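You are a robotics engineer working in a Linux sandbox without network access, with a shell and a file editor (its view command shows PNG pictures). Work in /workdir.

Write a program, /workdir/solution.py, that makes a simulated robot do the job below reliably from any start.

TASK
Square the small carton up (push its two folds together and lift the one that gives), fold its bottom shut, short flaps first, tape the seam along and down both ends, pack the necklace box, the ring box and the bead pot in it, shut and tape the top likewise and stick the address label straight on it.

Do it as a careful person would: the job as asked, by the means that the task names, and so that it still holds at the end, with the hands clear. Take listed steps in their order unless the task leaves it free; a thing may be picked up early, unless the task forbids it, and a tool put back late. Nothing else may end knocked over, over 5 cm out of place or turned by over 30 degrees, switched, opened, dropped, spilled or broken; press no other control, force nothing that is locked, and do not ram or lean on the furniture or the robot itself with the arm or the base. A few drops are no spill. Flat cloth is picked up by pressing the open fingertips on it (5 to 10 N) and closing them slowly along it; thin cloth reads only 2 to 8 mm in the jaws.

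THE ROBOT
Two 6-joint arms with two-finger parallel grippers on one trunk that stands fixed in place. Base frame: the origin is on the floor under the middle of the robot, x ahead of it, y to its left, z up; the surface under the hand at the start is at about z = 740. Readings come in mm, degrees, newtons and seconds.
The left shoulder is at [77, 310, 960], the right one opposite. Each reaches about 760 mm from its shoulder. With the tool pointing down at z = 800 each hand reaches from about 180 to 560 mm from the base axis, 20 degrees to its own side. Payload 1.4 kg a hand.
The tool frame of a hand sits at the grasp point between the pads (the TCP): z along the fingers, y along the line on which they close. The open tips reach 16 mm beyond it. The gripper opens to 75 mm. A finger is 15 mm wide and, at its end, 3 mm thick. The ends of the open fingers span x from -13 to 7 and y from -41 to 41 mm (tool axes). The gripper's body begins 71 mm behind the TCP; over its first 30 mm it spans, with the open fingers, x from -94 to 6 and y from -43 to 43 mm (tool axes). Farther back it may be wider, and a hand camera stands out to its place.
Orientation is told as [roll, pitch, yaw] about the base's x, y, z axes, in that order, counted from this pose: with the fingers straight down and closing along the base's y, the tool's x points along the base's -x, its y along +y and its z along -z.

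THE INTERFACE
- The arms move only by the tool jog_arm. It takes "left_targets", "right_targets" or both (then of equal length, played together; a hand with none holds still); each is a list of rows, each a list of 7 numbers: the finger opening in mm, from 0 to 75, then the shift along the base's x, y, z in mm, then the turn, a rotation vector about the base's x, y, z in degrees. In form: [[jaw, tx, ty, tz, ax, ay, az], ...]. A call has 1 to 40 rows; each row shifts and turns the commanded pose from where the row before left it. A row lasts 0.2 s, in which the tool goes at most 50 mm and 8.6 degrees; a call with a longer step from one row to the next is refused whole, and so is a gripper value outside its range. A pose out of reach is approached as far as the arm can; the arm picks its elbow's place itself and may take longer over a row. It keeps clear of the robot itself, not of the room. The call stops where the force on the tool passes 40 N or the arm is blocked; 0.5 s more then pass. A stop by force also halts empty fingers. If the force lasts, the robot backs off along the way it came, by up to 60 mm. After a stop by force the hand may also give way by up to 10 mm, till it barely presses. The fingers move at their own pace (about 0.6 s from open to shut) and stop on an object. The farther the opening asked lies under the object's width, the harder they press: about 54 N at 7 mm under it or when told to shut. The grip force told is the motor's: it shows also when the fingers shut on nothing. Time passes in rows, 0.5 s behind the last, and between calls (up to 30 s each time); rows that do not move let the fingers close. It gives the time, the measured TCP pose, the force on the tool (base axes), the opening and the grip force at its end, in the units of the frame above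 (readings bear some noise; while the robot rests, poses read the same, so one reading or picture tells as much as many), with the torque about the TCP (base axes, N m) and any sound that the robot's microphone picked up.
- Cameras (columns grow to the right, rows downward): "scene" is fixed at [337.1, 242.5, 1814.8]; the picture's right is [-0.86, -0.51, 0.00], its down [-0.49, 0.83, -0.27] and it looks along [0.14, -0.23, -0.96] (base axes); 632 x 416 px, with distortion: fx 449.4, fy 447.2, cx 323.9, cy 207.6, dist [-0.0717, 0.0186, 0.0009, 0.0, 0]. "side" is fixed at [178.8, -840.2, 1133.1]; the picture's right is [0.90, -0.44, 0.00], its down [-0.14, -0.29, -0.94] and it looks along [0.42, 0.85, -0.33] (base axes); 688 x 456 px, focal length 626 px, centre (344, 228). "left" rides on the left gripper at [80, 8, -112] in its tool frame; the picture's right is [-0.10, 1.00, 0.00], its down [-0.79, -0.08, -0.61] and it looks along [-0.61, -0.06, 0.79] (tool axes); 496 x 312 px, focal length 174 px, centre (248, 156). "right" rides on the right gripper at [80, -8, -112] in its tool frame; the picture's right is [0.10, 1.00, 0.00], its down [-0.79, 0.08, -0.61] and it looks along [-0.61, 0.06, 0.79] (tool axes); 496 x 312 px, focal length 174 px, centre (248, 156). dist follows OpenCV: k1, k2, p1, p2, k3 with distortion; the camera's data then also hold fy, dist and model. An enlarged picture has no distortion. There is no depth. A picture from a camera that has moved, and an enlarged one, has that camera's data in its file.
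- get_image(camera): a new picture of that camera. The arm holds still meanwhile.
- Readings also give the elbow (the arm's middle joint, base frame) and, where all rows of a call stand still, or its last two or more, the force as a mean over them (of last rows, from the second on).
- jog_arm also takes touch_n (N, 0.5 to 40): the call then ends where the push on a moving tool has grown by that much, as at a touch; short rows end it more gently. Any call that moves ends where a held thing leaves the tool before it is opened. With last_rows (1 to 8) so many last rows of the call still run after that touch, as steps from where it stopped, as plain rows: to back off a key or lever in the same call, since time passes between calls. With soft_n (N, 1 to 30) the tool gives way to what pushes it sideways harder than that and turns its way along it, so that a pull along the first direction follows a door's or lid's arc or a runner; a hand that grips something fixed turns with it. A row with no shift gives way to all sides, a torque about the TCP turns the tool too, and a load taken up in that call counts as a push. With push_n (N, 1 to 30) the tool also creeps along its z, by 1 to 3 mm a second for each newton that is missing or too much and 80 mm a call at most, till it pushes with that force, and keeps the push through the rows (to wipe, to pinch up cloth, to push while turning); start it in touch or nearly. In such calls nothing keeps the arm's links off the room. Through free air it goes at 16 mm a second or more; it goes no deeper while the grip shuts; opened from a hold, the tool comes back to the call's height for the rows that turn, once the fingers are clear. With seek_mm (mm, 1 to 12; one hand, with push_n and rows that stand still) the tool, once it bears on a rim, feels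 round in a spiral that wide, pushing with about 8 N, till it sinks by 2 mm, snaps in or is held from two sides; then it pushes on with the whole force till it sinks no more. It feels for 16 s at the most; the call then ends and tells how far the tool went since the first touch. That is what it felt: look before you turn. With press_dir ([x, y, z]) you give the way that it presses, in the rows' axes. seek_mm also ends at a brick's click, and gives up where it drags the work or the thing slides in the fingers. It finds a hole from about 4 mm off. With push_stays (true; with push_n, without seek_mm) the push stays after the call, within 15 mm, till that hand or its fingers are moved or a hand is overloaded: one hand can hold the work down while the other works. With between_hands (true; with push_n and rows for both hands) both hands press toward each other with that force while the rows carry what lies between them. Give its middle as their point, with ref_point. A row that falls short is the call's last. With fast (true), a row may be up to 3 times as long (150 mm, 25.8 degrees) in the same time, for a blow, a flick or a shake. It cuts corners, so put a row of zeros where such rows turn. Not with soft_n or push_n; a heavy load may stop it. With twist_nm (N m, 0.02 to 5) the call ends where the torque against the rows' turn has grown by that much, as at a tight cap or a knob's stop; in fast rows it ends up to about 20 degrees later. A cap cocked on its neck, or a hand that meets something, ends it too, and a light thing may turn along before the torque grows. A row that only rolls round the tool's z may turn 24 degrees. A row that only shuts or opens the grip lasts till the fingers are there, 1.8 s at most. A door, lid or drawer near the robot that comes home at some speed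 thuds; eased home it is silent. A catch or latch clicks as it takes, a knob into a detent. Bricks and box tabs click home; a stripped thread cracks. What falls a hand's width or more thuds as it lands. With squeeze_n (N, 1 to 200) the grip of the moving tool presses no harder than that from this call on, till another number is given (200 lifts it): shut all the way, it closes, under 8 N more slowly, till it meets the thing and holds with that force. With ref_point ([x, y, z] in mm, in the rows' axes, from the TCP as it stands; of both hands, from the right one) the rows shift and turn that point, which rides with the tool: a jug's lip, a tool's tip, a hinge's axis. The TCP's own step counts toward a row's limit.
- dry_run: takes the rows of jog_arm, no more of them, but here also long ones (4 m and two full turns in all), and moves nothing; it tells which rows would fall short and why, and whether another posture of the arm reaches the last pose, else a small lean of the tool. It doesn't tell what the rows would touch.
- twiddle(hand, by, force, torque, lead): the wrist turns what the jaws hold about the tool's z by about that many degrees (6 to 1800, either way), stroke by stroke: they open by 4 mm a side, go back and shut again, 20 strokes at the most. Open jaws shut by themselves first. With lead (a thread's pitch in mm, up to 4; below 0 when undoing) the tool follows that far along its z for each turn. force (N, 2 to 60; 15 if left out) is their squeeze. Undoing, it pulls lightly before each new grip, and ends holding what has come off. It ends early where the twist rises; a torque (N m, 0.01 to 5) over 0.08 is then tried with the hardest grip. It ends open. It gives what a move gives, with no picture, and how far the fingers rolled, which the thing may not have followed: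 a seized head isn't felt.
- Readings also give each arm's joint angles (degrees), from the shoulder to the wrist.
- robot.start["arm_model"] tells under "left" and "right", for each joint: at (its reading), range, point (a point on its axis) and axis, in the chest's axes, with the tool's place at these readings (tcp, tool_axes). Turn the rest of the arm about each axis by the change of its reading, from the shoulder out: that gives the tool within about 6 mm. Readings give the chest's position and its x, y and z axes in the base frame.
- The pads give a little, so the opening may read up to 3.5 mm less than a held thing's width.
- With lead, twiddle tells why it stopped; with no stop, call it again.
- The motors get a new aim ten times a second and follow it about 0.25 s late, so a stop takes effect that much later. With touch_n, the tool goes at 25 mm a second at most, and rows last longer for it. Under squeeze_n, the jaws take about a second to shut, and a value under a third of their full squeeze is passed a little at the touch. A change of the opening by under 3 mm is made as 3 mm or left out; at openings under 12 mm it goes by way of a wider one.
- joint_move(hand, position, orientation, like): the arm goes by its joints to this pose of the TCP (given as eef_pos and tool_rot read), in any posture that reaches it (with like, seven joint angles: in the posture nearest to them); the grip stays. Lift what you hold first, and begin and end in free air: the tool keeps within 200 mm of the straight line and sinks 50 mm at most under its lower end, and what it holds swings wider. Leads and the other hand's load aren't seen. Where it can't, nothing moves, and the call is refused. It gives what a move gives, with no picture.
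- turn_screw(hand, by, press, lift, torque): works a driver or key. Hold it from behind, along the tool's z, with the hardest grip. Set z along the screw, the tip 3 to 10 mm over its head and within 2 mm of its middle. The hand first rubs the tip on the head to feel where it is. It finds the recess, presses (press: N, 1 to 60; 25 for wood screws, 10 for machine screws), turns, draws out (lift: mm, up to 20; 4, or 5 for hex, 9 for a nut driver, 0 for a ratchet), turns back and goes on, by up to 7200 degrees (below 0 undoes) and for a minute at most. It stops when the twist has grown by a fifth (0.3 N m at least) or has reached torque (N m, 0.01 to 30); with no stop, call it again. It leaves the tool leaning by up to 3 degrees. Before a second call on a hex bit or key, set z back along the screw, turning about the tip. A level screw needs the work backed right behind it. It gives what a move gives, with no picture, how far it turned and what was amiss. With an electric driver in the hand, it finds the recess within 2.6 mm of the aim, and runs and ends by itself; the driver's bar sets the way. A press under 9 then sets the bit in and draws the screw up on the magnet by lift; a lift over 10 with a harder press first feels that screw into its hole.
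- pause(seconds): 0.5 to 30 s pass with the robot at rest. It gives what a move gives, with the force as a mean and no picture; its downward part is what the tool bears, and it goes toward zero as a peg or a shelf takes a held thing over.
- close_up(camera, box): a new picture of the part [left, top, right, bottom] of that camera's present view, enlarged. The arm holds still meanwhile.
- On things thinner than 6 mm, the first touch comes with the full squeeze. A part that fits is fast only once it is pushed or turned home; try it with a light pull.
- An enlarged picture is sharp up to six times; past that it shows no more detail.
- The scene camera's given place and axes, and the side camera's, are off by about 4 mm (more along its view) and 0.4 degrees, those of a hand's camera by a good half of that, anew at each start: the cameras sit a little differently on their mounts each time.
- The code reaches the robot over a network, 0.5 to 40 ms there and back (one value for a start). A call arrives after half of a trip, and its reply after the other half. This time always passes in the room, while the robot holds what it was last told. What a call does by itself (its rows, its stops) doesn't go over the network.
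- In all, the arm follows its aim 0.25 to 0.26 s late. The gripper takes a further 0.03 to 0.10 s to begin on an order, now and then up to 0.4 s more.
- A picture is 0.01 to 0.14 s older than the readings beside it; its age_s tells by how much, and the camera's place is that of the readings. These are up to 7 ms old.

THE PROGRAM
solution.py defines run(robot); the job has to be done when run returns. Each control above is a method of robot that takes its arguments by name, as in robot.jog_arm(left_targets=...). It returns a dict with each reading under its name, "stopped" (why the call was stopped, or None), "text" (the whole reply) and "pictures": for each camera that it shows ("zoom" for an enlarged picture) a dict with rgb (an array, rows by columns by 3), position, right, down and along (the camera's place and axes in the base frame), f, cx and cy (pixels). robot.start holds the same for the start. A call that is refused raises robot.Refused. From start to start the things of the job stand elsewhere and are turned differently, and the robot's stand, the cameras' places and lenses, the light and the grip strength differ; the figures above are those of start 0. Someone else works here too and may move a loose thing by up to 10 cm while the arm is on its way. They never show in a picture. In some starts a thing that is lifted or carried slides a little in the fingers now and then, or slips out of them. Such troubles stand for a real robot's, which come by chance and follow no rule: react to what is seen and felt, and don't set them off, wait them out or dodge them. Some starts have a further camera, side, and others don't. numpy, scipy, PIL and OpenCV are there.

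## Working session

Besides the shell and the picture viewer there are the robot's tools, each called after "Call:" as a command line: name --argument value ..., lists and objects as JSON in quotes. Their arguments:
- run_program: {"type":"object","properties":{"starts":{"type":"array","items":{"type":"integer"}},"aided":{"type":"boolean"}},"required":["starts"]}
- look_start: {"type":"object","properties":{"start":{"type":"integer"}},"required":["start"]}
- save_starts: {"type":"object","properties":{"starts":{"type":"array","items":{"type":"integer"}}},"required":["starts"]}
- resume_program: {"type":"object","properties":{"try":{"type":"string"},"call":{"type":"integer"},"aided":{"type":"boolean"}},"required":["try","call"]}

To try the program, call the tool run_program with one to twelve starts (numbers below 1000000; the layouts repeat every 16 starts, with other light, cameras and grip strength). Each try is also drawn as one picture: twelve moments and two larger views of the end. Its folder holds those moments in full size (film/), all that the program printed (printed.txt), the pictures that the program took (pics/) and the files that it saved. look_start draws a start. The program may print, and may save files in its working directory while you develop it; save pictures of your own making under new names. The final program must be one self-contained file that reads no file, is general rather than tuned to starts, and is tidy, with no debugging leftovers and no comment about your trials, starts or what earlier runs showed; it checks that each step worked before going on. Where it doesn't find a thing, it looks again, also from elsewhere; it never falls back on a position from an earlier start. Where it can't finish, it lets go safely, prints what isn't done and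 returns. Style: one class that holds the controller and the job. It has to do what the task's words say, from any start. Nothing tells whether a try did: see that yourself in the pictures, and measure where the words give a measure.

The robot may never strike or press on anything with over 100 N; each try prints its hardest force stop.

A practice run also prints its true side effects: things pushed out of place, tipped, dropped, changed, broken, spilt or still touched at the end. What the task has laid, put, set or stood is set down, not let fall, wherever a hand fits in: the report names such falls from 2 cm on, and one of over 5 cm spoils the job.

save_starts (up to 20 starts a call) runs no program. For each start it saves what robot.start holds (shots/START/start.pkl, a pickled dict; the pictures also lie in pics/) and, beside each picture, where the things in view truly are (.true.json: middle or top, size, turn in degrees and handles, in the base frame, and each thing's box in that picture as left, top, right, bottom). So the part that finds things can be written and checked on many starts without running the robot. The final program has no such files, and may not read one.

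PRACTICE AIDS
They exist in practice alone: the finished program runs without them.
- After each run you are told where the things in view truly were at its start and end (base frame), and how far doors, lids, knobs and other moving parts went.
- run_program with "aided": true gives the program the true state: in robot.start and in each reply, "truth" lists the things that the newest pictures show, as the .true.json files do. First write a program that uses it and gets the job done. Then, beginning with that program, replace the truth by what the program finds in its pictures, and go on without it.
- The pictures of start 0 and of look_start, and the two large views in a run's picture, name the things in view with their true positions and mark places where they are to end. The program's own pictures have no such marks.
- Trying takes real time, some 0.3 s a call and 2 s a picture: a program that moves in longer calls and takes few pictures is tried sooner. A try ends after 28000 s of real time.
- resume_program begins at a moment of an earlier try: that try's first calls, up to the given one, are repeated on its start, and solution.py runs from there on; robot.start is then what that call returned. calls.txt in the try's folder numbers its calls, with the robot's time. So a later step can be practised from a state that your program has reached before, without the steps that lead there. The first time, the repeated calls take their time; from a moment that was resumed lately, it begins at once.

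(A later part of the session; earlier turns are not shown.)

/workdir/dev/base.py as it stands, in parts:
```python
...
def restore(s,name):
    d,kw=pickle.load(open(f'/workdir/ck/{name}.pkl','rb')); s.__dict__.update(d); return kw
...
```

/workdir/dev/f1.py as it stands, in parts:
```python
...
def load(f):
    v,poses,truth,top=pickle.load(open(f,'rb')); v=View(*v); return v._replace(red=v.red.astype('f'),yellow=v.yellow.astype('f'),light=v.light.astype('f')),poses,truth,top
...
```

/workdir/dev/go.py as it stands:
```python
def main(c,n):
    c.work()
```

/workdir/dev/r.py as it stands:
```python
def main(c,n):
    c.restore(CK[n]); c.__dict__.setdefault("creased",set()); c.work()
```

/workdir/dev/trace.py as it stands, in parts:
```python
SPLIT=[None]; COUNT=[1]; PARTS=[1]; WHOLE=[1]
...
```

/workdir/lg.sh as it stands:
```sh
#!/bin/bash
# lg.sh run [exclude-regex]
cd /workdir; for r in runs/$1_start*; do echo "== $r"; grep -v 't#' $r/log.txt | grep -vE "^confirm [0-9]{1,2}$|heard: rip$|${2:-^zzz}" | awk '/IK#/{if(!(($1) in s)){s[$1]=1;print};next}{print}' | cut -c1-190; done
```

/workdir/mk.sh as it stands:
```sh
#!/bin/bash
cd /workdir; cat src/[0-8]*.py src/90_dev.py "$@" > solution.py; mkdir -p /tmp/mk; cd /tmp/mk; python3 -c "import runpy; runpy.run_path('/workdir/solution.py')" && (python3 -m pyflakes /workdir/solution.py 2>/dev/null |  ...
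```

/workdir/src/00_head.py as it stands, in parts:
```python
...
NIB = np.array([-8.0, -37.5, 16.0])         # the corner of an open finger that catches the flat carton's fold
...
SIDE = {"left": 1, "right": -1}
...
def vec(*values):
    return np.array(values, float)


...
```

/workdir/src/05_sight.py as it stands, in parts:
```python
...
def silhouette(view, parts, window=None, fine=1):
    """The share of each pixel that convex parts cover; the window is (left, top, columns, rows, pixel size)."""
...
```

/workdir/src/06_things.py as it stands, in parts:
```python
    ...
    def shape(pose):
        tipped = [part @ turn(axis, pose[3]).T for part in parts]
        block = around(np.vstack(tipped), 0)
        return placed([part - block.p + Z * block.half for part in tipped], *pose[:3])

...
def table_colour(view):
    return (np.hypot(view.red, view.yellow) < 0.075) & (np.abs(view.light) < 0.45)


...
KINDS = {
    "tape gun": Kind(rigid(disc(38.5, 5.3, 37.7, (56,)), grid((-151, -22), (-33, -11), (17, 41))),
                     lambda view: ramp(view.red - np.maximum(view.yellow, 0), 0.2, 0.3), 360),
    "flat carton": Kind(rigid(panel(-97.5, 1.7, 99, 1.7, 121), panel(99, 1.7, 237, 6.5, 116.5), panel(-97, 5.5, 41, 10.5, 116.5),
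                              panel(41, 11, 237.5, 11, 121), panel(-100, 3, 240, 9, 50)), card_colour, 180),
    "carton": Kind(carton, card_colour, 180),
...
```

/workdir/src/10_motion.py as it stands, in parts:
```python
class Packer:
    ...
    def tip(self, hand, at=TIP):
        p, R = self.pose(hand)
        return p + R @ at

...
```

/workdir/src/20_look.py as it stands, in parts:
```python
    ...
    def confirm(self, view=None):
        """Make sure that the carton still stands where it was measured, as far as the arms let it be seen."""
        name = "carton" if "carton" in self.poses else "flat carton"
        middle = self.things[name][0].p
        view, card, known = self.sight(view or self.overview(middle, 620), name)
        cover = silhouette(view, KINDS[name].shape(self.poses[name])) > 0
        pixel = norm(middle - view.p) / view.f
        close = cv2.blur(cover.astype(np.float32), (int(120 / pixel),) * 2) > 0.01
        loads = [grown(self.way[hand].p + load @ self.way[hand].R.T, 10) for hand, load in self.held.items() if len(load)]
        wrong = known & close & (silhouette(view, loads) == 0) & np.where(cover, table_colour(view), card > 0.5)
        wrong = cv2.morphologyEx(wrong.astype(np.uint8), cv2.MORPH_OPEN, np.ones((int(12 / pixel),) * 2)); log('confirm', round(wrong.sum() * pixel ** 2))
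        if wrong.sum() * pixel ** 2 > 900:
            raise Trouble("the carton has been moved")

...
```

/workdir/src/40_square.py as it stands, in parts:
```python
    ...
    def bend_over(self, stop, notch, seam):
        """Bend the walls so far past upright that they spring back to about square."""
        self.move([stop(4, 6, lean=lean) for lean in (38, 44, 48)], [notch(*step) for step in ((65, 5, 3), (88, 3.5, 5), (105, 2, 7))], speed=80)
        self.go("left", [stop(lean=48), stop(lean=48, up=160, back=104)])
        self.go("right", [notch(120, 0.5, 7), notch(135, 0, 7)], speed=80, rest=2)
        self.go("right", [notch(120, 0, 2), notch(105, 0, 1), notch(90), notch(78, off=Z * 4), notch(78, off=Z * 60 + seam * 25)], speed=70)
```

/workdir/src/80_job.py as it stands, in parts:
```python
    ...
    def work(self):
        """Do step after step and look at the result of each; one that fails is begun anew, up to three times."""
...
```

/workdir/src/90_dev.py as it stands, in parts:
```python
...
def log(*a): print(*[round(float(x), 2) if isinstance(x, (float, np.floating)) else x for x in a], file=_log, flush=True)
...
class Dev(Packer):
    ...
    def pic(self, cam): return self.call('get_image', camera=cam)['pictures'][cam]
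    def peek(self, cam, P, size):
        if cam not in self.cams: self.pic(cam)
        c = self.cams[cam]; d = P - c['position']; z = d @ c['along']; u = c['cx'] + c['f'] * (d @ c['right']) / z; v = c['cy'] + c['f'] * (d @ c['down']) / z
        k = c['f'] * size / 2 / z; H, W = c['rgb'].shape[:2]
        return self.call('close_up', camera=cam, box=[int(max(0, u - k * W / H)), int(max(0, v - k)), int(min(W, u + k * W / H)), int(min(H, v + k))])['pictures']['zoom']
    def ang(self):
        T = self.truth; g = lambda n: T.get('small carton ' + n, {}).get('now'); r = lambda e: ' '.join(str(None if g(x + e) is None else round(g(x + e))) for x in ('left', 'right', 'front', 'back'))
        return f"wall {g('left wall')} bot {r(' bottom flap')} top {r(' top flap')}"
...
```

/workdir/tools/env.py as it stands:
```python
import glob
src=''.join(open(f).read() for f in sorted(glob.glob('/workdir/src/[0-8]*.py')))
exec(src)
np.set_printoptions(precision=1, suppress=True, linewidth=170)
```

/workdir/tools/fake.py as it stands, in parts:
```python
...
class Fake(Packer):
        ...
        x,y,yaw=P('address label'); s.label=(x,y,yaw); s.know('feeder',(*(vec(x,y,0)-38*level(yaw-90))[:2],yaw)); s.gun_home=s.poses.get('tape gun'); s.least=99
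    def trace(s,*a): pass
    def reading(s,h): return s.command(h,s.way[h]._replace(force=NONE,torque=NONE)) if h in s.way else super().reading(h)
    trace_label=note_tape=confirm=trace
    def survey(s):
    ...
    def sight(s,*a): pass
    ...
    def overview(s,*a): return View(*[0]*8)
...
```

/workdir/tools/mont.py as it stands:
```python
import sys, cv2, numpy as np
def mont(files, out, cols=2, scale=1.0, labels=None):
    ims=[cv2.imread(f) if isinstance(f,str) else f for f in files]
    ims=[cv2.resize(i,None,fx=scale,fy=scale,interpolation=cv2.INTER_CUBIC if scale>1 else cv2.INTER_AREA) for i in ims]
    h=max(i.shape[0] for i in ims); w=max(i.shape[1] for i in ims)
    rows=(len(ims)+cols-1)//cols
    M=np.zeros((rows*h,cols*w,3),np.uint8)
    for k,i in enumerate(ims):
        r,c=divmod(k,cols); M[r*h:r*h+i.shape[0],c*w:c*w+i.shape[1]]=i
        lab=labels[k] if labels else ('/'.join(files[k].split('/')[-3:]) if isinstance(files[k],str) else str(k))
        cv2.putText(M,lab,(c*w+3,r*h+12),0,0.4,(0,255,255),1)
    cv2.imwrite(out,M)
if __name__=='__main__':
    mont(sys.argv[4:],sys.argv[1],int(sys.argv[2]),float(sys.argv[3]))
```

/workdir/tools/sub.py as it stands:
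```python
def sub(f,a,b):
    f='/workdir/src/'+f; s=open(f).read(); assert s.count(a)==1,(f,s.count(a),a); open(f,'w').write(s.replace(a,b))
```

View /tmp/m.png

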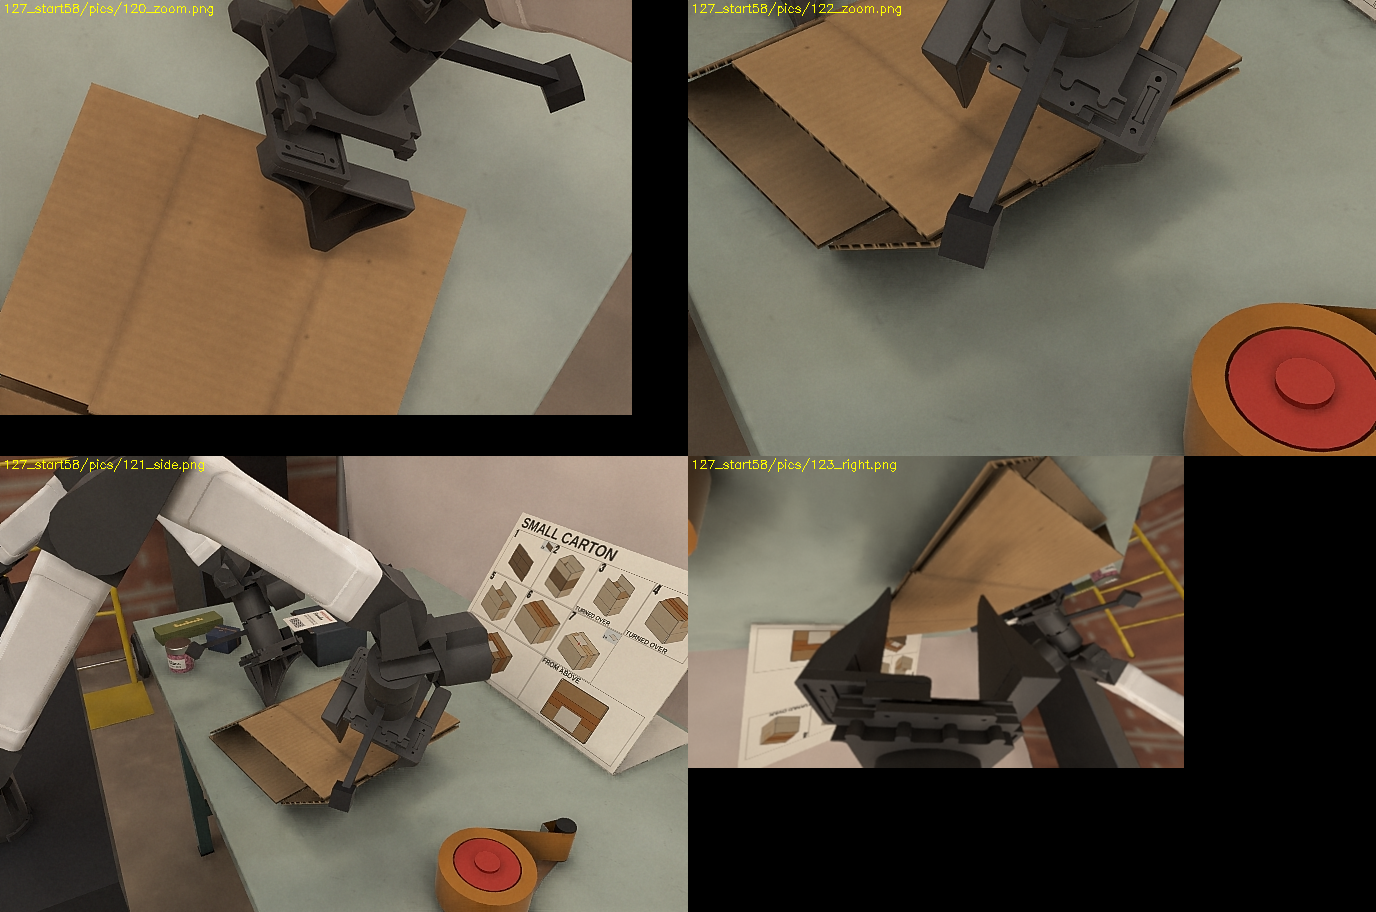

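```bash
cd /workdir; ls runs/112_start58; ls ck | grep 112_5[38]_ | head -30; python3 - <<'EOF'
exec(open('/workdir/tools/sub.py').read())
s=open('/workdir/dev/r.py').read()
open('/workdir/dev/r.py','w').write('def main(c,n):\n    c.restore(CK[n]); c.__dict__.setdefault("creased",set()); c.adrift=set(ADRIFT); c.work()\nADRIFT=[]\n')
EOF
cat > dev/a.py <<'EOF'
CK={'58':'112_58_54','53':'112_53_56'}
SPLIT[:]=['bend_over']; COUNT[0]=1; WHOLE[0]=0; PARTS[0]=3
EOF
./mk.sh dev/r.py dev/trace.py dev/a.py
```

```text
calls.txt
film.png
log.txt
printed.txt
solution.py
v105.pkl
v122.pkl
v133.pkl
v143.pkl
v154.pkl
v164.pkl
v175.pkl
v193.pkl
v206.pkl
v219.pkl
v232.pkl
112_53_0.pkl
112_53_40.pkl
112_53_56.pkl
112_58_0.pkl
112_58_106.pkl
112_58_39.pkl
112_58_54.pkl
built
```

Call:
resume_program --try "112_start53" --call 56 --aided true

```text
start 53: the program ran to its end; ended at 214 s after 96 calls; force stops 0; side effects: none; picture: runs/128_start53/film.png
truly, at the start (base frame, mm): small carton middle [419.0, -54.0, 742.0], turned -90.0 degrees; necklace box middle [346.0, 379.0, 753.0], turned -2.0 degrees; small carton inside top [374.0, -54.0, 813.0], turned -90.0 degrees; ring box middle [310.0, 113.0, 758.0], turned -62.0 degrees; bead pot middle [350.0, 215.0, 767.0], turned -30.0 degrees; address label middle [458.0, 208.0, 815.0], turned -103.0 degrees; small carton front bottom flap middle [333.0, -54.0, 742.0], turned to 0.0 degrees (shut 90.0, open 0.0); small carton left bottom flap middle [336.0, -24.0, 748.0], turned to 0.0 degrees (shut 90.0, open 0.0); small carton back bottom flap middle [333.0, -194.0, 751.0], turned to 0.0 degrees (shut 90.0, open 0.0); label feeder middle [495.0, 199.0, 777.0], turned -103.0 degrees; small carton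 left wall middle [419.0, -24.0, 748.0], turned to 2.0 degrees (shut 90.0, open 0.0); small carton back wall middle [419.0, -194.0, 751.0], turned to 178.0 degrees (shut 90.0, open 0.0); small carton right bottom flap middle [337.0, -224.0, 744.0], turned to -0.0 degrees (shut 90.0, open 0.0); small carton right wall middle [419.0, -224.0, 744.0], turned to 2.0 degrees (shut 90.0, open 0.0); small carton left top flap middle [501.0, -24.0, 748.0], turned to 0.0 degrees (shut 90.0, open 0.0); small carton front top flap middle [505.0, -54.0, 742.0], turned to 0.0 degrees (shut 90.0, open 0.0)
truly, at the end (base frame, mm): small carton middle [462.0, -120.0, 742.0], turned -76.0 degrees; necklace box middle [346.0, 379.0, 753.0], turned -2.0 degrees; small carton inside top [419.0, -131.0, 813.0], turned -76.0 degrees; ring box middle [310.0, 113.0, 758.0], turned -62.0 degrees; bead pot middle [350.0, 215.0, 767.0], turned -30.0 degrees; address label middle [458.0, 208.0, 815.0], turned -103.0 degrees; red tape gun middle [450.0, -534.0, 769.0], turned 25.0 degrees; small carton right bottom flap middle [408.0, -242.0, 813.0], turned to -0.0 degrees (shut 90.0, open 0.0); small carton back bottom flap middle [380.0, -147.0, 885.0], turned to 0.0 degrees (shut 90.0, open 0.0); small carton right wall middle [488.0, -222.0, 814.0], turned to 87.7 degrees (shut 90.0, open 0.0)
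truly, parts that move: small carton front bottom flap turns from 90 (shut) to 0 (open) degrees: 0 at the start, 0 to 1 on the way, 1 at the end; small carton left bottom flap turns from 90 (shut) to 0 (open) degrees: 0 at the start, 0 to 0.4 on the way, 0.4 at the end; small carton back bottom flap turns from 90 (shut) to 0 (open) degrees: 0 at the start, 0 to 0 on the way, 0 at the end; small carton left wall turns from 90 (shut) to 0 (open) degrees: 2 at the start, 2 to 135 on the way, 87.7 at the end; small carton back wall turns from 90 (shut) to 0 (open) degrees: 178 at the start, 45 to 178 on the way, 92.3 at the end; small carton right bottom flap turns from 90 (shut) to 0 (open) degrees: -0 at the start, -0 to -0 on the way, -0 at the end; small carton right wall turns from 90 (shut) to 0 (open) degrees: 2 at the start, 2 to 135 on the way, 87.7 at the end; small carton left top flap turns from 90 (shut) to 0 (open) degrees: 0 at the start, 0 to 0 on the way, 0 at the end
```

```bash
cd /workdir; cut -c1-230 runs/128_start53/log.txt
```

```text
STEP #56 124s square the carton up
confirm 0
dragged [417.9 -65.7 -90. ] [ 460. -140.  -84.] [ 464.7 -139.6  -83. ]
confirm 0
flat 338.1
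span 23 322.73
#78 [41  1 50] [  5 -23] 100 wall 43.8 bot 0 0 0 0 l [-115  -17    2] [-3 -1  0] [0 1 0] 0 lag 17 1 F [-6 -2  6] r [156  -9 109] [5 3 2] [ 1 -1  0] 75 lag 42 9 F [ 7 -1  4]
#80 [36  1 55] [  6 -20] 100 wall 48.9 bot 0 0 0 0 l [-115  -17    2] [-3 -1  0] [0 1 0] 0 lag 18 1 F [-6 -1  6] r [147  -7 118] [9 5 1] [ 2 -2  0] 75 lag 41 9 F [7 2 3]
#82 [30  2 60] [  7 -18] 100 wall 54.8 bot 0 0 0 0 l [-116  -17    1] [-3 -1  0] [0 1 0] 0 lag 19 2 F [-5 -1  8] r [137  -6 126] [12  6  0] [ 2 -2  0] 75 lag 37 8 F [6 0 5]
#84 [23  2 65] [  8 -15] 100 wall 61.7 bot 0 0 0 0 l [-116  -17    1] [-4 -1  0] [-1  1  0] 0 lag 20 2 F [-3  0  6] r [122  -5 134] [15  7  4] [ 2 -3 -1] 75 lag 38 8 F [7 0 7]
#86 [ 8  1 72] [ 9 -9] 100 wall 74.3 bot 0 0 1 0 l [-116  -17    2] [-4 -1  0] [-1  1  0] 0 lag 21 2 F [-4  0  8] r [ 96  -7 136] [7 5 2] [ 2 -2  0] 75 lag 28 6 F [2 0 2]
#88 [-4 -1 74] [10 -4] 99 wall 83.9 bot 0 0 1 0 l [-116  -17    1] [-4 -1  0] [-1  1  0] 0 lag 21 2 F [-6 -1  8] r [ 74  -9 140] [4 3 1] [ 1 -1  0] 75 lag 24 5 F [3 0 4]
#90 [-13  -1  75] [10 -1] 99 wall 90.7 bot 0 0 1 0 l [-116  -17    1] [-4 -1  0] [-1  1  0] 0 lag 22 2 F [-5  0  8] r [ 59 -10 140] [1 2 3] [1 0 0] 75 lag 24 5 F [3 1 6]
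#92 [-23  -2  74] [11  3] 99 wall 98.1 bot 0 0 1 0 l [-116  -17    1] [-4 -1  0] [-1  1  0] 0 lag 22 3 F [-5 -2  8] r [ 44 -12 139] [-1  0  4] [1 0 0] 75 lag 25 4 F [0 1 4]
#94 [-31  -3  73] [11  6] 99 wall 104.7 bot 0 0 1 0 l [-116  -17    1] [-4 -1  0] [-1  1  0] 0 lag 22 3 F [-4 -1  6] r [ 31 -13 135] [-2 -1  1] [0 0 0] 75 lag 26 5 F [ 0 -1  7]
#96 [-31  -3  73] [11  6] 99 wall 104.7 bot 0 0 1 0 l [-116  -17    2] [-4 -1  1] [-1  1  0] 0 lag 16 2 F [-3  0  5]
#98 [-31  -3  73] [11  6] 99 wall 104.7 bot 0 0 1 0 l [-116  -17    2] [-4 -1  1] [-1  0  0] 0 lag 9 1 F [-2 -2  4]
#100 [-31  -3  73] [11  6] 99 wall 104.7 bot 0 0 1 0 l [-116  -17    3] [-4 -1  1] [-1  0  0] 0 lag 4 1 F [-3 -3  3]
#102 [-31  -4  71] [12  7] 99 wall 103.7 bot 0 0 1 0 l [-147  -12   54] [-1  4 -1] [0 0 0] 0 lag 4 0 F [ 0  0 -1]
#104 [-31  -4  71] [12  7] 99 wall 103.7 bot 0 0 1 0 l [-185  -14  103] [-3  2 -4] [0 0 0] 0 lag 6 0 F [0 1 0]
#106 [-31  -4  71] [12  7] 99 wall 103.7 bot 0 0 1 0 l [-220  -15  156] [-4  1 -6] [0 0 0] 0 lag 7 1 F [1 4 0]
#108 [-39  -5  69] [12 10] 99 wall 110.0 bot 0 0 1 0 r [ 19 -14 130] [-3 -2  1] [0 0 0] 75 lag 27 5 F [0 1 5]
#110 [-46  -5  66] [13 13] 99 wall 116.0 bot 0 0 1 0 r [  9 -14 124] [-4 -2  0] [0 1 1] 75 lag 27 5 F [-1  1  4]
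#112 [-52  -6  63] [13 15] 99 wall 121.1 bot 0 0 1 0 r [  1 -15 118] [-2 -3 -2] [0 0 0] 75 lag 27 6 F [0 0 4]
#114 [-59  -7  58] [13 19] 99 wall 127.8 bot 0 0 1 0 r [ -8 -15 110] [-3 -3 -3] [0 0 1] 75 lag 27 5 F [-1  0  3]
#116 [-56  -8  50] [11 29] 99 wall 135.0 bot 0 0 1 0 r [-11 -17  98] [ 2 -6 -7] [-1 -1  0] 75 lag 22 4 F [0 0 3]
#118 [-56  -8  50] [11 29] 99 wall 135.0 bot 0 0 1 0 r [-13 -18  98] [ 8 -6  0] [-1 -1  0] 75 lag 26 4 F [ 2 -2  8]
#120 [-56  -8  50] [11 29] 99 wall 135.0 bot 0 0 1 0 r [-11 -18  99] [ 2 -6 -7] [-1 -1  0] 75 lag 15 3 F [0 0 3]
#122 [-53  -8  52] [11 28] 99 wall 132.8 bot 0 0 1 0 r [ -5 -16 103] [  0  -4 -10] [-1  0  0] 75 lag 8 2 F [ 0 -1  1]
#124 [-48  -7  57] [11 24] 99 wall 127.5 bot 0 0 1 0 r [  4 -15 112] [ 1 -3 -8] [-1 -1  0] 75 lag 3 1 F [ 0 -1 -2]
#126 [-46  -7  62] [14 16] 99 wall 122.4 bot 0 0 1 0 r [ 14 -14 119] [ 1 -2 -6] [-1 -1  0] 75 lag 2 1 F [ 0 -2  0]
#128 [-41  -6  65] [14 14] 99 wall 117.5 bot 0 0 1 0 r [ 24 -13 125] [ 1 -1 -5] [0 0 0] 75 lag 2 1 F [1 0 0]
#130 [-35  -6  67] [14 12] 99 wall 112.9 bot 0 0 1 0 r [ 34 -12 129] [ 1  0 -5] [ 0 -1  0] 75 lag 2 0 F [-1 -1 -1]
#132 [-30  -5  69] [14 10] 99 wall 108.7 bot 0 0 1 0 r [ 42 -11 133] [-2  1 -2] [0 0 0] 75 lag 3 1 F [0 1 0]
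#134 [-25  -5  71] [13  8] 99 wall 104.9 bot 0 0 1 0 r [ 51 -10 135] [-3  1 -2] [0 1 0] 75 lag 4 1 F [ 0  0 -1]
#136 [-18  -4  73] [13  4] 99 wall 98.9 bot 0 0 1 0 r [ 63 -11 138] [-3  1 -1] [0 0 0] 75 lag 3 1 F [0 1 2]
#138 [-9 -3 74] [13  1] 99 wall 92.1 bot 0 0 1 0 r [ 72 -13 140] [-3 -1  0] [0 1 0] 75 lag 3 1 F [-1 -2 -1]
#140 [-4 -2 74] [12 -1] 99 wall 88.0 bot 0 0 1 0 r [ 83 -14 141] [-2 -2  2] [0 0 0] 75 lag 3 0 F [-1 -2  0]
#142 [-3 -2 74] [13 -1] 99 wall 87.7 bot 0 0 1 0 r [ 96 -15 141] [ 1 -3  1] [0 0 0] 75 lag 3 0 F [0 0 2]
#144 [-3 -2 74] [13 -1] 99 wall 87.7 bot 0 0 1 0 r [104 -16 156] [ 1 -4 -3] [0 0 0] 75 lag 5 1 F [-1 -2 -1]
#146 [-3 -2 74] [13 -1] 99 wall 87.7 bot 0 0 1 0 r [111 -14 173] [ 0 -2 -4] [0 0 0] 75 lag 4 1 F [-1 -2 -2]
#148 [-3 -2 74] [13 -1] 99 wall 87.7 bot 0 0 1 0 r [119 -13 193] [-1 -2 -3] [0 0 0] 75 lag 4 1 F [ 0 -1 -1]
   m#151 0.03 [ 461 -134  -76   90   -1    0    0    0    0    0] [ 461.3 -134.2  -75.2] wall 87.7 bot 0 0 1 0 top 0 0 0 0
END cpu 3.18
```

```bash
cd /workdir; cat > dev/x.py <<'EOF'
def main(c,n):
    log(c.robot.start['text'][:900])
    for cam in ('scene','side'):
        try:
            c.pic(cam); c.peek(cam, vec(470,-230,820), 400)
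        except Exception as e: log(repr(e))
    c.pic('right')
    for h in SIDE: log(h,c.tip(h), c.tip(h,NIB), c.read[h+'_ft_force'])
    log(c.ang())
EOF
./mk.sh dev/x.py
```

```text
built
```

Call:
resume_program --try "112_start53" --call 77 --aided true

```text
start 53: the program ran to its end; ended at 177 s after 5 calls; force stops 1, the hardest at 40 N; side effects: order carton right is still touched; order carton left is still touched; picture: runs/129_start53/film.png
truly, at the start (base frame, mm): small carton middle [419.0, -54.0, 742.0], turned -90.0 degrees; necklace box middle [346.0, 379.0, 753.0], turned -2.0 degrees; small carton inside top [374.0, -54.0, 813.0], turned -90.0 degrees; ring box middle [310.0, 113.0, 758.0], turned -62.0 degrees; bead pot middle [350.0, 215.0, 767.0], turned -30.0 degrees; address label middle [458.0, 208.0, 815.0], turned -103.0 degrees; small carton front bottom flap middle [333.0, -54.0, 742.0], turned to 0.0 degrees (shut 90.0, open 0.0); small carton left bottom flap middle [336.0, -24.0, 748.0], turned to 0.0 degrees (shut 90.0, open 0.0); small carton back bottom flap middle [333.0, -194.0, 751.0], turned to 0.0 degrees (shut 90.0, open 0.0); label feeder middle [495.0, 199.0, 777.0], turned -103.0 degrees; small carton left wall middle [419.0, -24.0, 748.0], turned to 2.0 degrees (shut 90.0, open 0.0); small carton back wall middle [419.0, -194.0, 751.0], turned to 178.0 degrees (shut 90.0, open 0.0); small carton right bottom flap middle [337.0, -224.0, 744.0], turned to -0.0 degrees (shut 90.0, open 0.0); small carton right wall middle [419.0, -224.0, 744.0], turned to 2.0 degrees (shut 90.0, open 0.0); small carton left top flap middle [501.0, -24.0, 748.0], turned to 0.0 degrees (shut 90.0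, open 0.0); small carton front top flap middle [505.0, -54.0, 742.0], turned to 0.0 degrees (shut 90.0, open 0.0)
truly, at the end (base frame, mm): small carton middle [462.0, -110.0, 747.0], turned -75.0 degrees; necklace box middle [346.0, 379.0, 753.0], turned -2.0 degrees; ring box middle [310.0, 113.0, 758.0], turned -62.0 degrees; bead pot middle [350.0, 215.0, 767.0], turned -30.0 degrees; address label middle [458.0, 208.0, 815.0], turned -103.0 degrees; small carton left wall middle [443.0, -44.0, 807.0], turned to 59.3 degrees (shut 90.0, open 0.0); small carton right wall middle [496.0, -240.0, 814.0], turned to 59.3 degrees (shut 90.0, open 0.0); small carton back wall middle [477.0, -174.0, 874.0], turned to 120.7 degrees (shut 90.0, open 0.0); small carton right bottom flap middle [416.0, -262.0, 812.0], turned to -0.0 degrees (shut 90.0, open 0.0); small carton back bottom flap middle [394.0, -197.0, 872.0], turned to 0.0 degrees (shut 90.0, open 0.0); small carton left bottom flap middle [364.0, -66.0, 806.0], turned to 0.4 degrees (shut 90.0, open 0.0); small carton left top flap middle [523.0, -23.0, 808.0], turned to 0.0 degrees (shut 90.0, open 0.0); small carton right top flap middle [575.0, -219.0, 815.0], turned to -0.0 degrees (shut 90.0, open 0.0); small carton back top flap middle [560.0, -152.0, 875.0], turned to 0.0 degrees (shut 90.0, open 0.0); small carton front bottom flap middle [378.0, -132.0, 746.0], turned to 1.3 degrees (shut 90.0, open 0.0); small carton front top flap middle [545.0, -88.0, 748.0], turned to 0.0 degrees (shut 90.0, open 0.0)
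truly, parts that move: small carton front bottom flap turns from 90 (shut) to 0 (open) degrees: 0 at the start, 0 to 1.3 on the way, 1.3 at the end; small carton left bottom flap turns from 90 (shut) to 0 (open) degrees: 0 at the start, 0 to 0.4 on the way, 0.4 at the end; small carton back bottom flap turns from 90 (shut) to 0 (open) degrees: 0 at the start, 0 to 0 on the way, 0 at the end; small carton left wall turns from 90 (shut) to 0 (open) degrees: 2 at the start, 2 to 59.3 on the way, 59.3 at the end; small carton back wall turns from 90 (shut) to 0 (open) degrees: 178 at the start, 120.7 to 178 on the way, 120.7 at the end; small carton right bottom flap turns from 90 (shut) to 0 (open) degrees: -0 at the start, -0 to -0 on the way, -0 at the end; small carton right wall turns from 90 (shut) to 0 (open) degrees: 2 at the start, 2 to 59.3 on the way, 59.3 at the end; small carton left top flap turns from 90 (shut) to 0 (open) degrees: 0 at the start, 0 to 0 on the way, 0 at the end
```

```bash
cd /workdir; cut -c1-300 runs/129_start53/log.txt; python3 tools/mont.py /tmp/m.png 2 1 $(ls runs/129_start53/pics/*.png | tail -4)
```

```text
time_s: 177.3
left_eef_pos: [427.6, -3.1, 760.4]
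left_tool_rot: [-42.5, 4.0, 8.5]
left_ft_force: [-0.9, 2.9, 2.7]
left_moment: [-0.02, -0.04, 0.02]
left_width: 0.0
left_grip_force: 42.0
left_joint angles: [24.6, 52.6, 0.0, 94.5, 9.0, 53.5, 42.6]
left_elbow: [268.9, 204.2, 1120.0]
right_eef_pos: [475.3, -250.4, 882.3]
right_tool_rot: [17.6, -27.0, 26.7]
right_ft_force: [-0.3, -1.1, -0.8]
right_moment: [-0.02, -0.04, -0.02]
right_width: 75.0
right_grip_force: 0.1
right_joint angles: [-1.4, 29.1, 0.0, 92.2, 43.0, 61.9, -28.4]
right_elbow: [208.1, -304.0, 1191.0]
left joints allow a turn about the tool's z of: [160.0, -70.0]
right joints allow a turn about the tool's z of: [150.0, -90.0]
chest position: [-0.1, -0.0, 959.9]
chest axes: [[1.0, 0.0, 0.0001], [0.0, 1.0, 0.0], [-0.0001, 0.0, 1.0]]
stops so far: 1, the hardest at 40 N
stopped in row 8 (right hand): the force on the tool passed its
left [428.4 -13.9 748.6] [442.1 -39.8 773.3] [-0.9, 2.9, 2.7]
right [ 479.3 -243.   868.7] [ 506.3 -269.4  862.2] [-0.3, -1.1, -0.8]
wall 59.3 bot 0 0 1 0 top 0 0 0 0
END cpu 0.05
```

View /tmp/m.png

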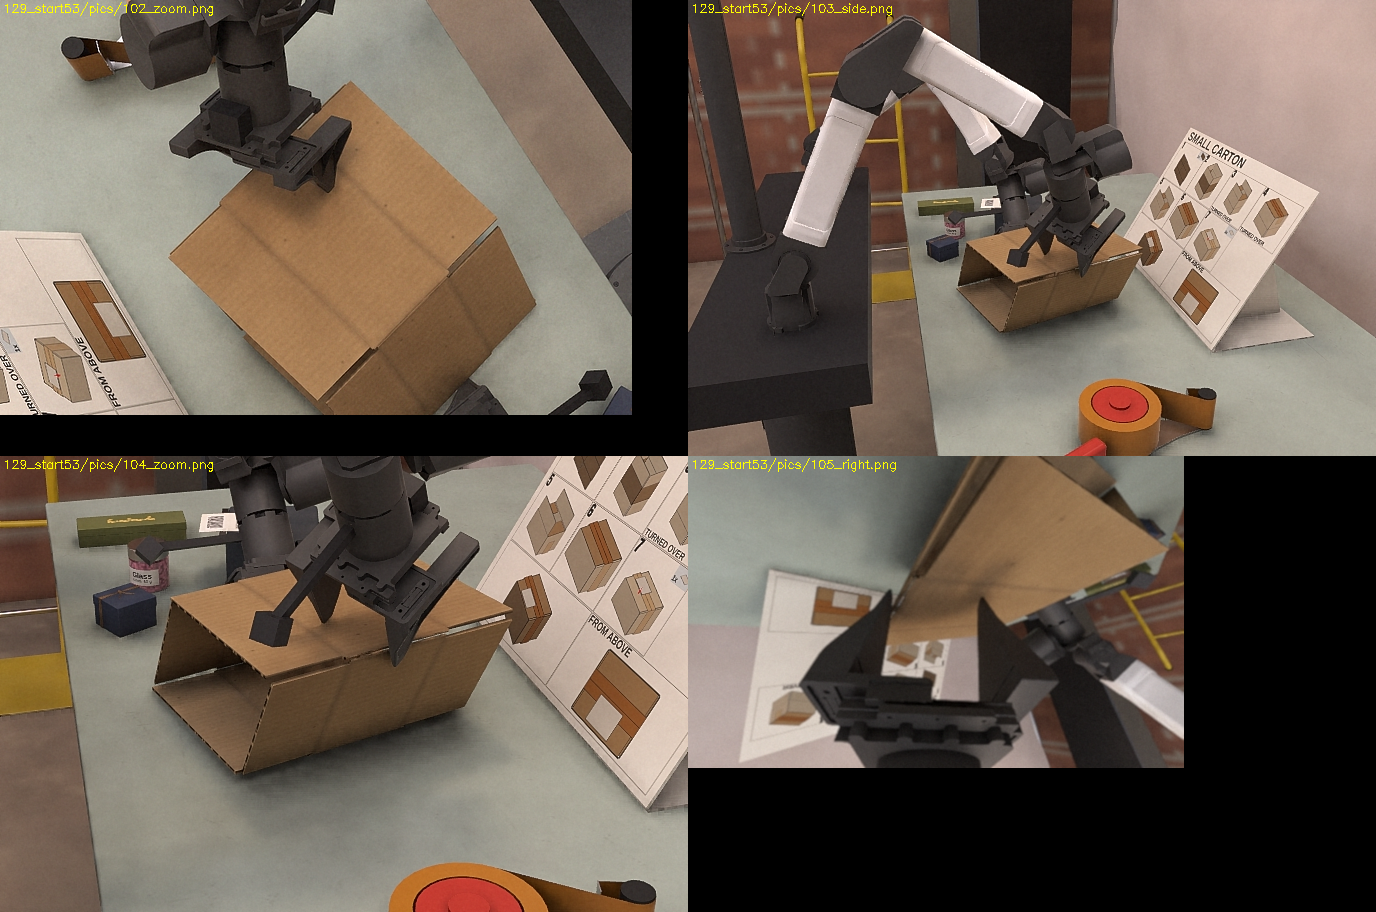

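```bash
cd /workdir; python3 - <<'EOF'
exec(open('/workdir/tools/sub.py').read())
sub('40_square.py','(88, 3.5, 5), (105, 2, 7))], speed=80)','(88, 3.5, 5), (105, 2, 7))], speed=45)')
EOF
./lg.sh 112 | awk '/== runs\/112_start55/,/END/' | head -40; sed -n 52,64p runs/112_start55/calls.txt; sed -n 1,34p tools/fake.py | cut -c1-220; sed -n 74,90p tools/fake.py | cut -c1-220
cat > dev/a.py <<'EOF'
CK={'55':'112_55_53'}
STOP[0]='trouble'
_c=Dev.confirm
def cf(self,view=None):
    try: _c(self,view)
    finally:
        v=self.last; pickle.dump((tuple(v), dict(self.poses), dict(self.truth), self.top), open(f'c{self.n:03d}.pkl', 'wb'))
Dev.confirm=cf
EOF
./mk.sh dev/r.py dev/a.py
```

```text
== runs/112_start55
STEP #0 0s find all things
STEP #38 81s lay the tape gun ready
seen tape gun [ 489.4 -462.2    5.6] 0.06
seen tape gun [ 489.  -462.2    5.3] 0.04
STEP #53 108s square the carton up
confirm 2084
TROUBLE #57 the carton has been moved ['square_up:1145', 'make_room:1138', 'drag:1117', 'approach:649', 'confirm:838']
STEP #64 138s square the carton up
confirm 2080
TROUBLE #68 the carton has been moved ['square_up:1145', 'make_room:1138', 'drag:1117', 'approach:649', 'confirm:838']
STEP #75 169s square the carton up
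confirm 2070
TROUBLE #79 the carton has been moved ['square_up:1145', 'make_room:1138', 'drag:1117', 'approach:649', 'confirm:838']
STEP #86 200s square the carton up
confirm 2077
TROUBLE #90 the carton has been moved ['square_up:1145', 'make_room:1138', 'drag:1117', 'approach:649', 'confirm:838']
STEP #97 230s square the carton up
END cpu 38.75
52 107.6 s jog_arm
53 107.6 s close_up
54 108.0 s close_up
55 113.3 s jog_arm
56 120.3 s jog_arm
57 120.3 s close_up
58 122.7 s jog_arm
59 124.2 s jog_arm
60 126.5 s jog_arm
61 128.1 s jog_arm
62 132.8 s jog_arm
63 138.2 s jog_arm
64 138.2 s close_up
exec(open('/workdir/tools/env.py').read())
import traceback, pickle, json, time
log=lambda *a:None
class FakeRobot:
    class Refused(Exception): pass
    def __init__(s,n):
        s.start=pickle.load(open(f'/workdir/shots/{n}/start.pkl','rb')); s.r={k:v for k,v in s.start.items() if k!='pictures'}; s.n=0; s.rows=0
    def jog_arm(s,left_targets=None,right_targets=None,**kw):
        s.n+=1
        for h,rows in (('left',left_targets),('right',right_targets)):
            if rows is None: continue
            assert 1<=len(rows)<=40
            p=np.array(s.r[h+'_eef_pos'],float); R=Rotation.from_euler('xyz',s.r[h+'_tool_rot'],degrees=True).as_matrix()
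            for r in rows:
                assert norm(vec(*r[1:4]))<=50 and norm(vec(*r[4:]))<=8.6 and 0<=r[0]<=75,r
                p=p+r[1:4]; R=turn(r[4:])@R
            s.r[h+'_eef_pos']=p; s.r[h+'_tool_rot']=Rotation.from_matrix(R).as_euler('xyz',degrees=True); s.r[h+'_width']=max(rows[-1][0],getattr(s,'thick',0))
        s.rows+=len(left_targets or right_targets)
        return dict(s.r,text='',stopped=None)
class Fake(Packer):
    def __init__(s,n):
        super().__init__(FakeRobot(n)); d=json.load(open(f'/workdir/shots/{n}/pics/000_scene.true.json')); s.T={t['name']:t for t in (d if isinstance(d,list) else d['things'])}
        for cam in ('side','left','right'):
            try: d=json.load(open(f'/workdir/shots/{n}/pics/000_{cam}.true.json'))
            except Exception: continue
            for t in (d if isinstance(d,list) else d['things']): s.T.setdefault(t['name'],t)
        s.top=np.array([[250,-800],[1000,-800],[1000,560],[250,560]],np.float32)
        P=lambda k:(*s.T[k]['centre'][:2],s.T[k]['yaw'])
        for k,name in (('red tape gun','tape gun'),('small carton','flat carton'),*[(g,g) for g in GOODS]):
            if k in s.T: s.know(name,(*P(k),*[0]*(name in GOODS)))
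            elif name=='tape gun': s.know(name,(520,-520,5))
            elif name=='flat carton': s.know(name,{8:(475,-180,-90),11:(419,-271,-63)}.get(n%16,(450,-150,-90)))
            else: pass
        x,y,yaw=P('address label'); s.label=(x,y,yaw); s.know('feeder',(*(vec(x,y,0)-38*level(yaw-90))[:2],yaw)); s.gun_home=s.poses.get('tape gun'); s.least=99
                        if g<d[1]: d[1]=round(g); d[2]=t
        return super().move(left,right,**kw)
class _U(pickle.Unpickler):
    def persistent_load(self, n): return globals()[n]
def restored(name,n=2):
    c=Fake(n); d,kw=_U(open(f'/workdir/ck/{name}.pkl','rb')).load(); c.__dict__.update(d); c.robot.r=dict(c.read); return c

fit=lambda s,sh,g,sp:(vec(*g),0,0)
sample=lambda v,i,p:np.tile(vec(0,0,1,1,1,0,0),(len(p),1))
built
```

Call:
resume_program --try "112_start55" --call 53

```text
start 55: the program ran to its end; ended at 119 s after 4 calls; force stops 0; side effects: none; picture: runs/130_start55/film.png
truly, at the start (base frame, mm): small carton middle [447.0, -38.0, 742.0], turned 1.0 degrees; necklace box middle [479.0, 248.0, 753.0], turned 75.0 degrees; small carton inside top [447.0, -83.0, 813.0], turned 1.0 degrees; ring box middle [379.0, 146.0, 758.0], turned -175.0 degrees; bead pot middle [358.0, 219.0, 767.0], turned -178.0 degrees; address label middle [604.0, 238.0, 815.0], turned -122.0 degrees; small carton left bottom flap middle [418.0, -121.0, 748.0], turned to 0.0 degrees (shut 90.0, open 0.0); small carton left wall middle [416.0, -39.0, 748.0], turned to 2.0 degrees (shut 90.0, open 0.0); small carton front bottom flap middle [448.0, -124.0, 742.0], turned to 0.0 degrees (shut 90.0, open 0.0); small carton left top flap middle [415.0, 44.0, 748.0], turned to 0.0 degrees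 (shut 90.0, open 0.0); small carton front top flap middle [445.0, 48.0, 742.0], turned to 0.0 degrees (shut 90.0, open 0.0); small carton back bottom flap middle [588.0, -122.0, 751.0], turned to 0.0 degrees (shut 90.0, open 0.0); small carton back wall middle [586.0, -36.0, 751.0], turned to 178.0 degrees (shut 90.0, open 0.0); label feeder middle [636.0, 217.0, 777.0], turned -122.0 degrees; small carton back top flap middle [585.0, 51.0, 751.0], turned to 0.0 degrees (shut 90.0, open 0.0); small carton right top flap middle [615.0, 47.0, 744.0], turned to -0.0 degrees (shut 90.0, open 0.0)
truly, at the end (base frame, mm): small carton middle [447.0, -38.0, 742.0], turned 1.0 degrees; necklace box middle [479.0, 248.0, 753.0], turned 75.0 degrees; small carton inside top [447.0, -83.0, 813.0], turned 1.0 degrees; ring box middle [379.0, 146.0, 758.0], turned -175.0 degrees; bead pot middle [358.0, 219.0, 767.0], turned -178.0 degrees; address label middle [604.0, 238.0, 815.0], turned -122.0 degrees; small carton left wall middle [416.0, -39.0, 748.0], turned to 2.0 degrees (shut 90.0, open 0.0); small carton back wall middle [586.0, -36.0, 751.0], turned to 178.0 degrees (shut 90.0, open 0.0); small carton left top flap middle [415.0, 44.0, 748.0], turned to 0.0 degrees (shut 90.0, open 0.0); small carton back bottom flap middle [588.0, -122.0, 751.0], turned to 0.0 degrees (shut 90.0, open 0.0); small carton front top flap middle [445.0, 48.0, 742.0], turned to 0.0 degrees (shut 90.0, open 0.0); small carton left bottom flap middle [418.0, -121.0, 748.0], turned to 0.0 degrees (shut 90.0, open 0.0); small carton back top flap middle [585.0, 51.0, 751.0], turned to 0.0 degrees (shut 90.0, open 0.0); small carton right top flap middle [615.0, 47.0, 744.0], turned to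 -0.0 degrees (shut 90.0, open 0.0); small carton front bottom flap middle [448.0, -124.0, 742.0], turned to 0.0 degrees (shut 90.0, open 0.0); leaflet middle [815.0, -112.0, 873.0], turned -89.0 degrees
truly, parts that move: small carton left bottom flap turns from 90 (shut) to 0 (open) degrees: 0 at the start, 0 to 0 on the way, 0 at the end; small carton left wall turns from 90 (shut) to 0 (open) degrees: 2 at the start, 2 to 2 on the way, 2 at the end; small carton front bottom flap turns from 90 (shut) to 0 (open) degrees: 0 at the start, 0 to 0 on the way, 0 at the end; small carton left top flap turns from 90 (shut) to 0 (open) degrees: 0 at the start, 0 to 0 on the way, 0 at the end; small carton front top flap turns from 90 (shut) to 0 (open) degrees: 0 at the start, 0 to 0 on the way, 0 at the end; small carton back bottom flap turns from 90 (shut) to 0 (open) degrees: 0 at the start, 0 to 0 on the way, 0 at the end; small carton back wall turns from 90 (shut) to 0 (open) degrees: 178 at the start, 178 to 178 on the way, 178 at the end; small carton back top flap turns from 90 (shut) to 0 (open) degrees: 0 at the start, 0 to 0 on the way, 0 at the end
```

```bash
cd /workdir; cut -c1-300 runs/130_start55/log.txt; ls runs/130_start55/ runs/130_start55/pics | tail -20; cat dev/f1.py
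```

```text
STEP #53 108s square the carton up
confirm 2075
TROUBLE #57 the carton has been moved ['square_up:1171', 'make_room:1164', 'drag:1143', 'approach:675', 'cf:2005', 'confirm:864']
END cpu 1.27
runs/130_start55/:
c057.pkl
calls.txt
film
film.png
log.txt
pics
printed.txt
solution.py

runs/130_start55/pics:
067_zoom.json
067_zoom.png
068_zoom.json
068_zoom.png
073_zoom.json
073_zoom.png
exec(open('/workdir/tools/env.py').read())
import pickle,glob,sys,time
def load(f):
    v,poses,truth,top=pickle.load(open(f,'rb')); v=View(*v); return v._replace(red=v.red.astype('f'),yellow=v.yellow.astype('f'),light=v.light.astype('f')),poses,truth,top
if __name__=='__main__':
    sys.path.insert(0,'tools'); from mont import mont
    ims=[];lab=[]
    for f in sys.argv[1:]:
        v,poses,truth,top=load(f); p=poses['carton']; c=project(v,vec(*p[:2],TABLE+110)).astype(int)
        im=np.clip(np.exp(v.light)*230,0,255).astype(np.uint8); im=np.pad(im,100)[c[1]:c[1]+200,c[0]:c[0]+200]
        ims.append(cv2.cvtColor(im,cv2.COLOR_GRAY2BGR)); lab.append(f[5:]+str(p[5:].astype(int)))
    mont(ims,'view/a.png',5,1.6,lab)
```

```bash
cd /workdir; cat > dev/f2.py <<'EOF'
exec(open('/workdir/dev/f1.py').read().split("if __name__")[0])
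view,poses,truth,top=load(sys.argv[1]); im=cv2.imread(sys.argv[2])
c=Packer.__new__(Packer); c.poses=poses; c.top=top; c.packed={}
name="carton" if "carton" in poses else "flat carton"
view,card,known=c.sight(view,name); cover=silhouette(view,KINDS[name].shape(poses[name]))>0
wrong=known&np.where(cover,table_colour(view),card>0.5)
b=im.copy(); b[~known]//=2; b[wrong]=(0,0,255)
cv2.imwrite('/tmp/m.png',np.hstack([im,b]))
EOF
python3 dev/f2.py runs/130_start55/c057.pkl runs/130_start55/pics/073_zoom.png
```

```text
(no output)
```

View /tmp/m.png

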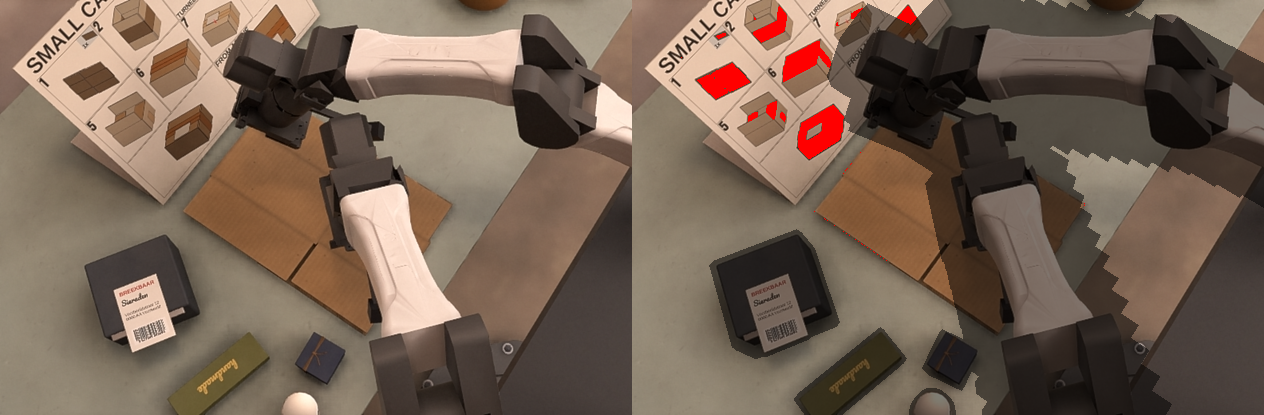

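```bash
cd /workdir; python3 - <<'EOF'
exec(open('/workdir/tools/sub.py').read())
sub('20_look.py','self.sight(view or self.overview(middle, 620), name)','self.sight(view or self.overview(middle, 620), "carton", but=("flat carton",))')
sub('../tools/fake.py','''    def trace(s,*a): pass
''','''    def trace(s,*a): pass
    def anchor(s,h): s.adrift.discard(h)
''')
EOF
./mk.sh dev/go.py; ./lg.sh 112 | awk '/== runs\/112_start49/,/END/' | tail -32; ./lg.sh 112 | awk '/== runs\/112_start32/,/END/' | grep -B8 -A12 TROUBLE; ls ck | grep 112_49; cat dev/q8b.py tools/env.py | cut -c1-200
```

```text
built
seen tape gun [ 538.1 -610.2   26. ] 0.04
seen tape gun [ 538.  -610.1   26.1] 0.03
   !#215 heard: rip, rip
   !#217 heard: rip, rip
   !#219 heard: rip, rip
   !#227 heard: snap
   m#239 0.03 [ 439 -113  -39    0   -2   90   90   90   90    0]  wall None bot None None None None top None None None None
tape [13 11 10 10  9  9  9  9  8  8  8  8  7  7  7  7  6  7  7  8  8  8  8 10 12]
tape [23 24 22 22 23 23 23 23]
tape [17 17 17 17 17 17 17 17]
   m#247 0.03 [ 439 -113  -38    0   -3   90   90   90   90    0]  wall None bot None None None None top None None None None
STEP #248 609s slide the carton to where it can roll the carton over
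   m#259 0.03 [ 429 -193  -55    0   -3   90   90   90   90    0]  wall None bot None None None None top None None None None
STEP #260 658s roll the carton over
   m#270 0.01 [ 479 -158  -53   90   -3   90   90   90   90    0]  wall None bot None None None None top None None None None
STEP #271 701s stand the carton with its top up
   m#282 0.05 [ 483 -186  -56    0   -1    0    0    0   -3   90]  wall None bot None None None None top None None None None
STEP #283 736s pack the necklace box
seen necklace box [623.1 111.  -45.7   0. ] 0.05
TROUBLE #285 there is no way to move the necklace box ['pack:1386', 'shift:993', 'pick:952', '<lambda>:993', 'plan:989']
   m#291 0.05 [ 483 -186  -56    0   -2    0    0    0   -3   90]  wall None bot None None None None top None None None None
STEP #292 756s pack the necklace box
TROUBLE #292 there is no way to move the necklace box ['pack:1386', 'shift:993', 'pick:947', '<lambda>:993', 'plan:989']
   m#297 0.05 [ 483 -186  -56    0   -1    0    0    0   -3   90]  wall None bot None None None None top None None None None
STEP #298 765s pack the necklace box
TROUBLE #298 there is no way to move the necklace box ['pack:1386', 'shift:993', 'pick:947', '<lambda>:993', 'plan:989']
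   m#303 0.05 [ 482 -186  -56    0   -1    0    0    0   -3   90]  wall None bot None None None None top None None None None
STEP #304 774s pack the necklace box
TROUBLE #304 there is no way to move the necklace box ['pack:1386', 'shift:993', 'pick:947', '<lambda>:993', 'plan:989']
   m#309 0.05 [ 483 -187  -55    0   -1    0    0    0   -3   90]  wall None bot None None None None top None None None None
STEP #310 783s pack the necklace box
END cpu 140.26
   m#290 0.02 [ 490 -153  -51   90   -1   90   90   90   90    0]  wall None bot None None None None top None None None None
STEP #291 734s stand the carton with its top up
   m#302 0.04 [ 486 -184  -56    0    0    0    0    0   -3   90]  wall None bot None None None None top None None None None
STEP #303 770s pack the necklace box
seen necklace box [398.1 180.   81.1   0. ] 0.06
seen necklace box [397.5 179.6  81.    0. ] 0.06
seen necklace box [384.6  39.6  81.7   0. ] 0.05
seen necklace box [435.8   0.3  81.6   0. ] 0.01
TROUBLE #325 the necklace box is out of reach ['pack:1388', 'pick:947', 'plan:1382']
   m#331 0.04 [ 486 -184  -55    0   -1    0    0    0   -3   90]  wall None bot None None None None top None None None None
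moved necklace box [436.8  11.6  81.6   0. ] 0.04
STEP #332 828s pack the necklace box
seen necklace box [431.8  11.   81.6   0. ] 0.04
seen necklace box [432.5  12.7  82.    0. ] 0.06
seen necklace box [383.9  45.9  82.4   0. ] 0.05
seen necklace box [382.8  45.6  82.5   0. ] 0.06
inside necklace box [-18.2  32.8   0.1] 0.0 0.17
   m#369 0.07 [ 482 -174  -54    0    1    0    0    0   -3   90]  wall None bot None None None None top None None None None
STEP #370 900s pack the ring box
seen ring box [299.8 104.3 -82.1   0. ] 0.04
seen ring box [299.7 105.5 -80.7   0. ] 0.04
112_49_0.pkl
112_49_108.pkl
112_49_119.pkl
112_49_39.pkl
112_49_55.pkl
exec(open('/workdir/tools/fake.py').read())
import sys
for n in map(int,sys.argv[1:]):
    t=time.time(); c=Fake(n); g=c.poses['tape gun']; 
    c.know('tape gun',{5:(444,-408,5),1:(548,-613,5),14:(449,-613,5)}.get(n,g)); c.gun_home=None
    print('== layout',n,c.poses['tape gun']); c.work(); print(c.steps[-3:],len(c.steps),c.robot.n,round(c.least,1),round(time.time()-t)); print({k:v for k,v in c.stat.items() if v[0]<6 or v[1]<15})
import glob
src=''.join(open(f).read() for f in sorted(glob.glob('/workdir/src/[0-8]*.py')))
exec(src)
np.set_printoptions(precision=1, suppress=True, linewidth=170)
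```

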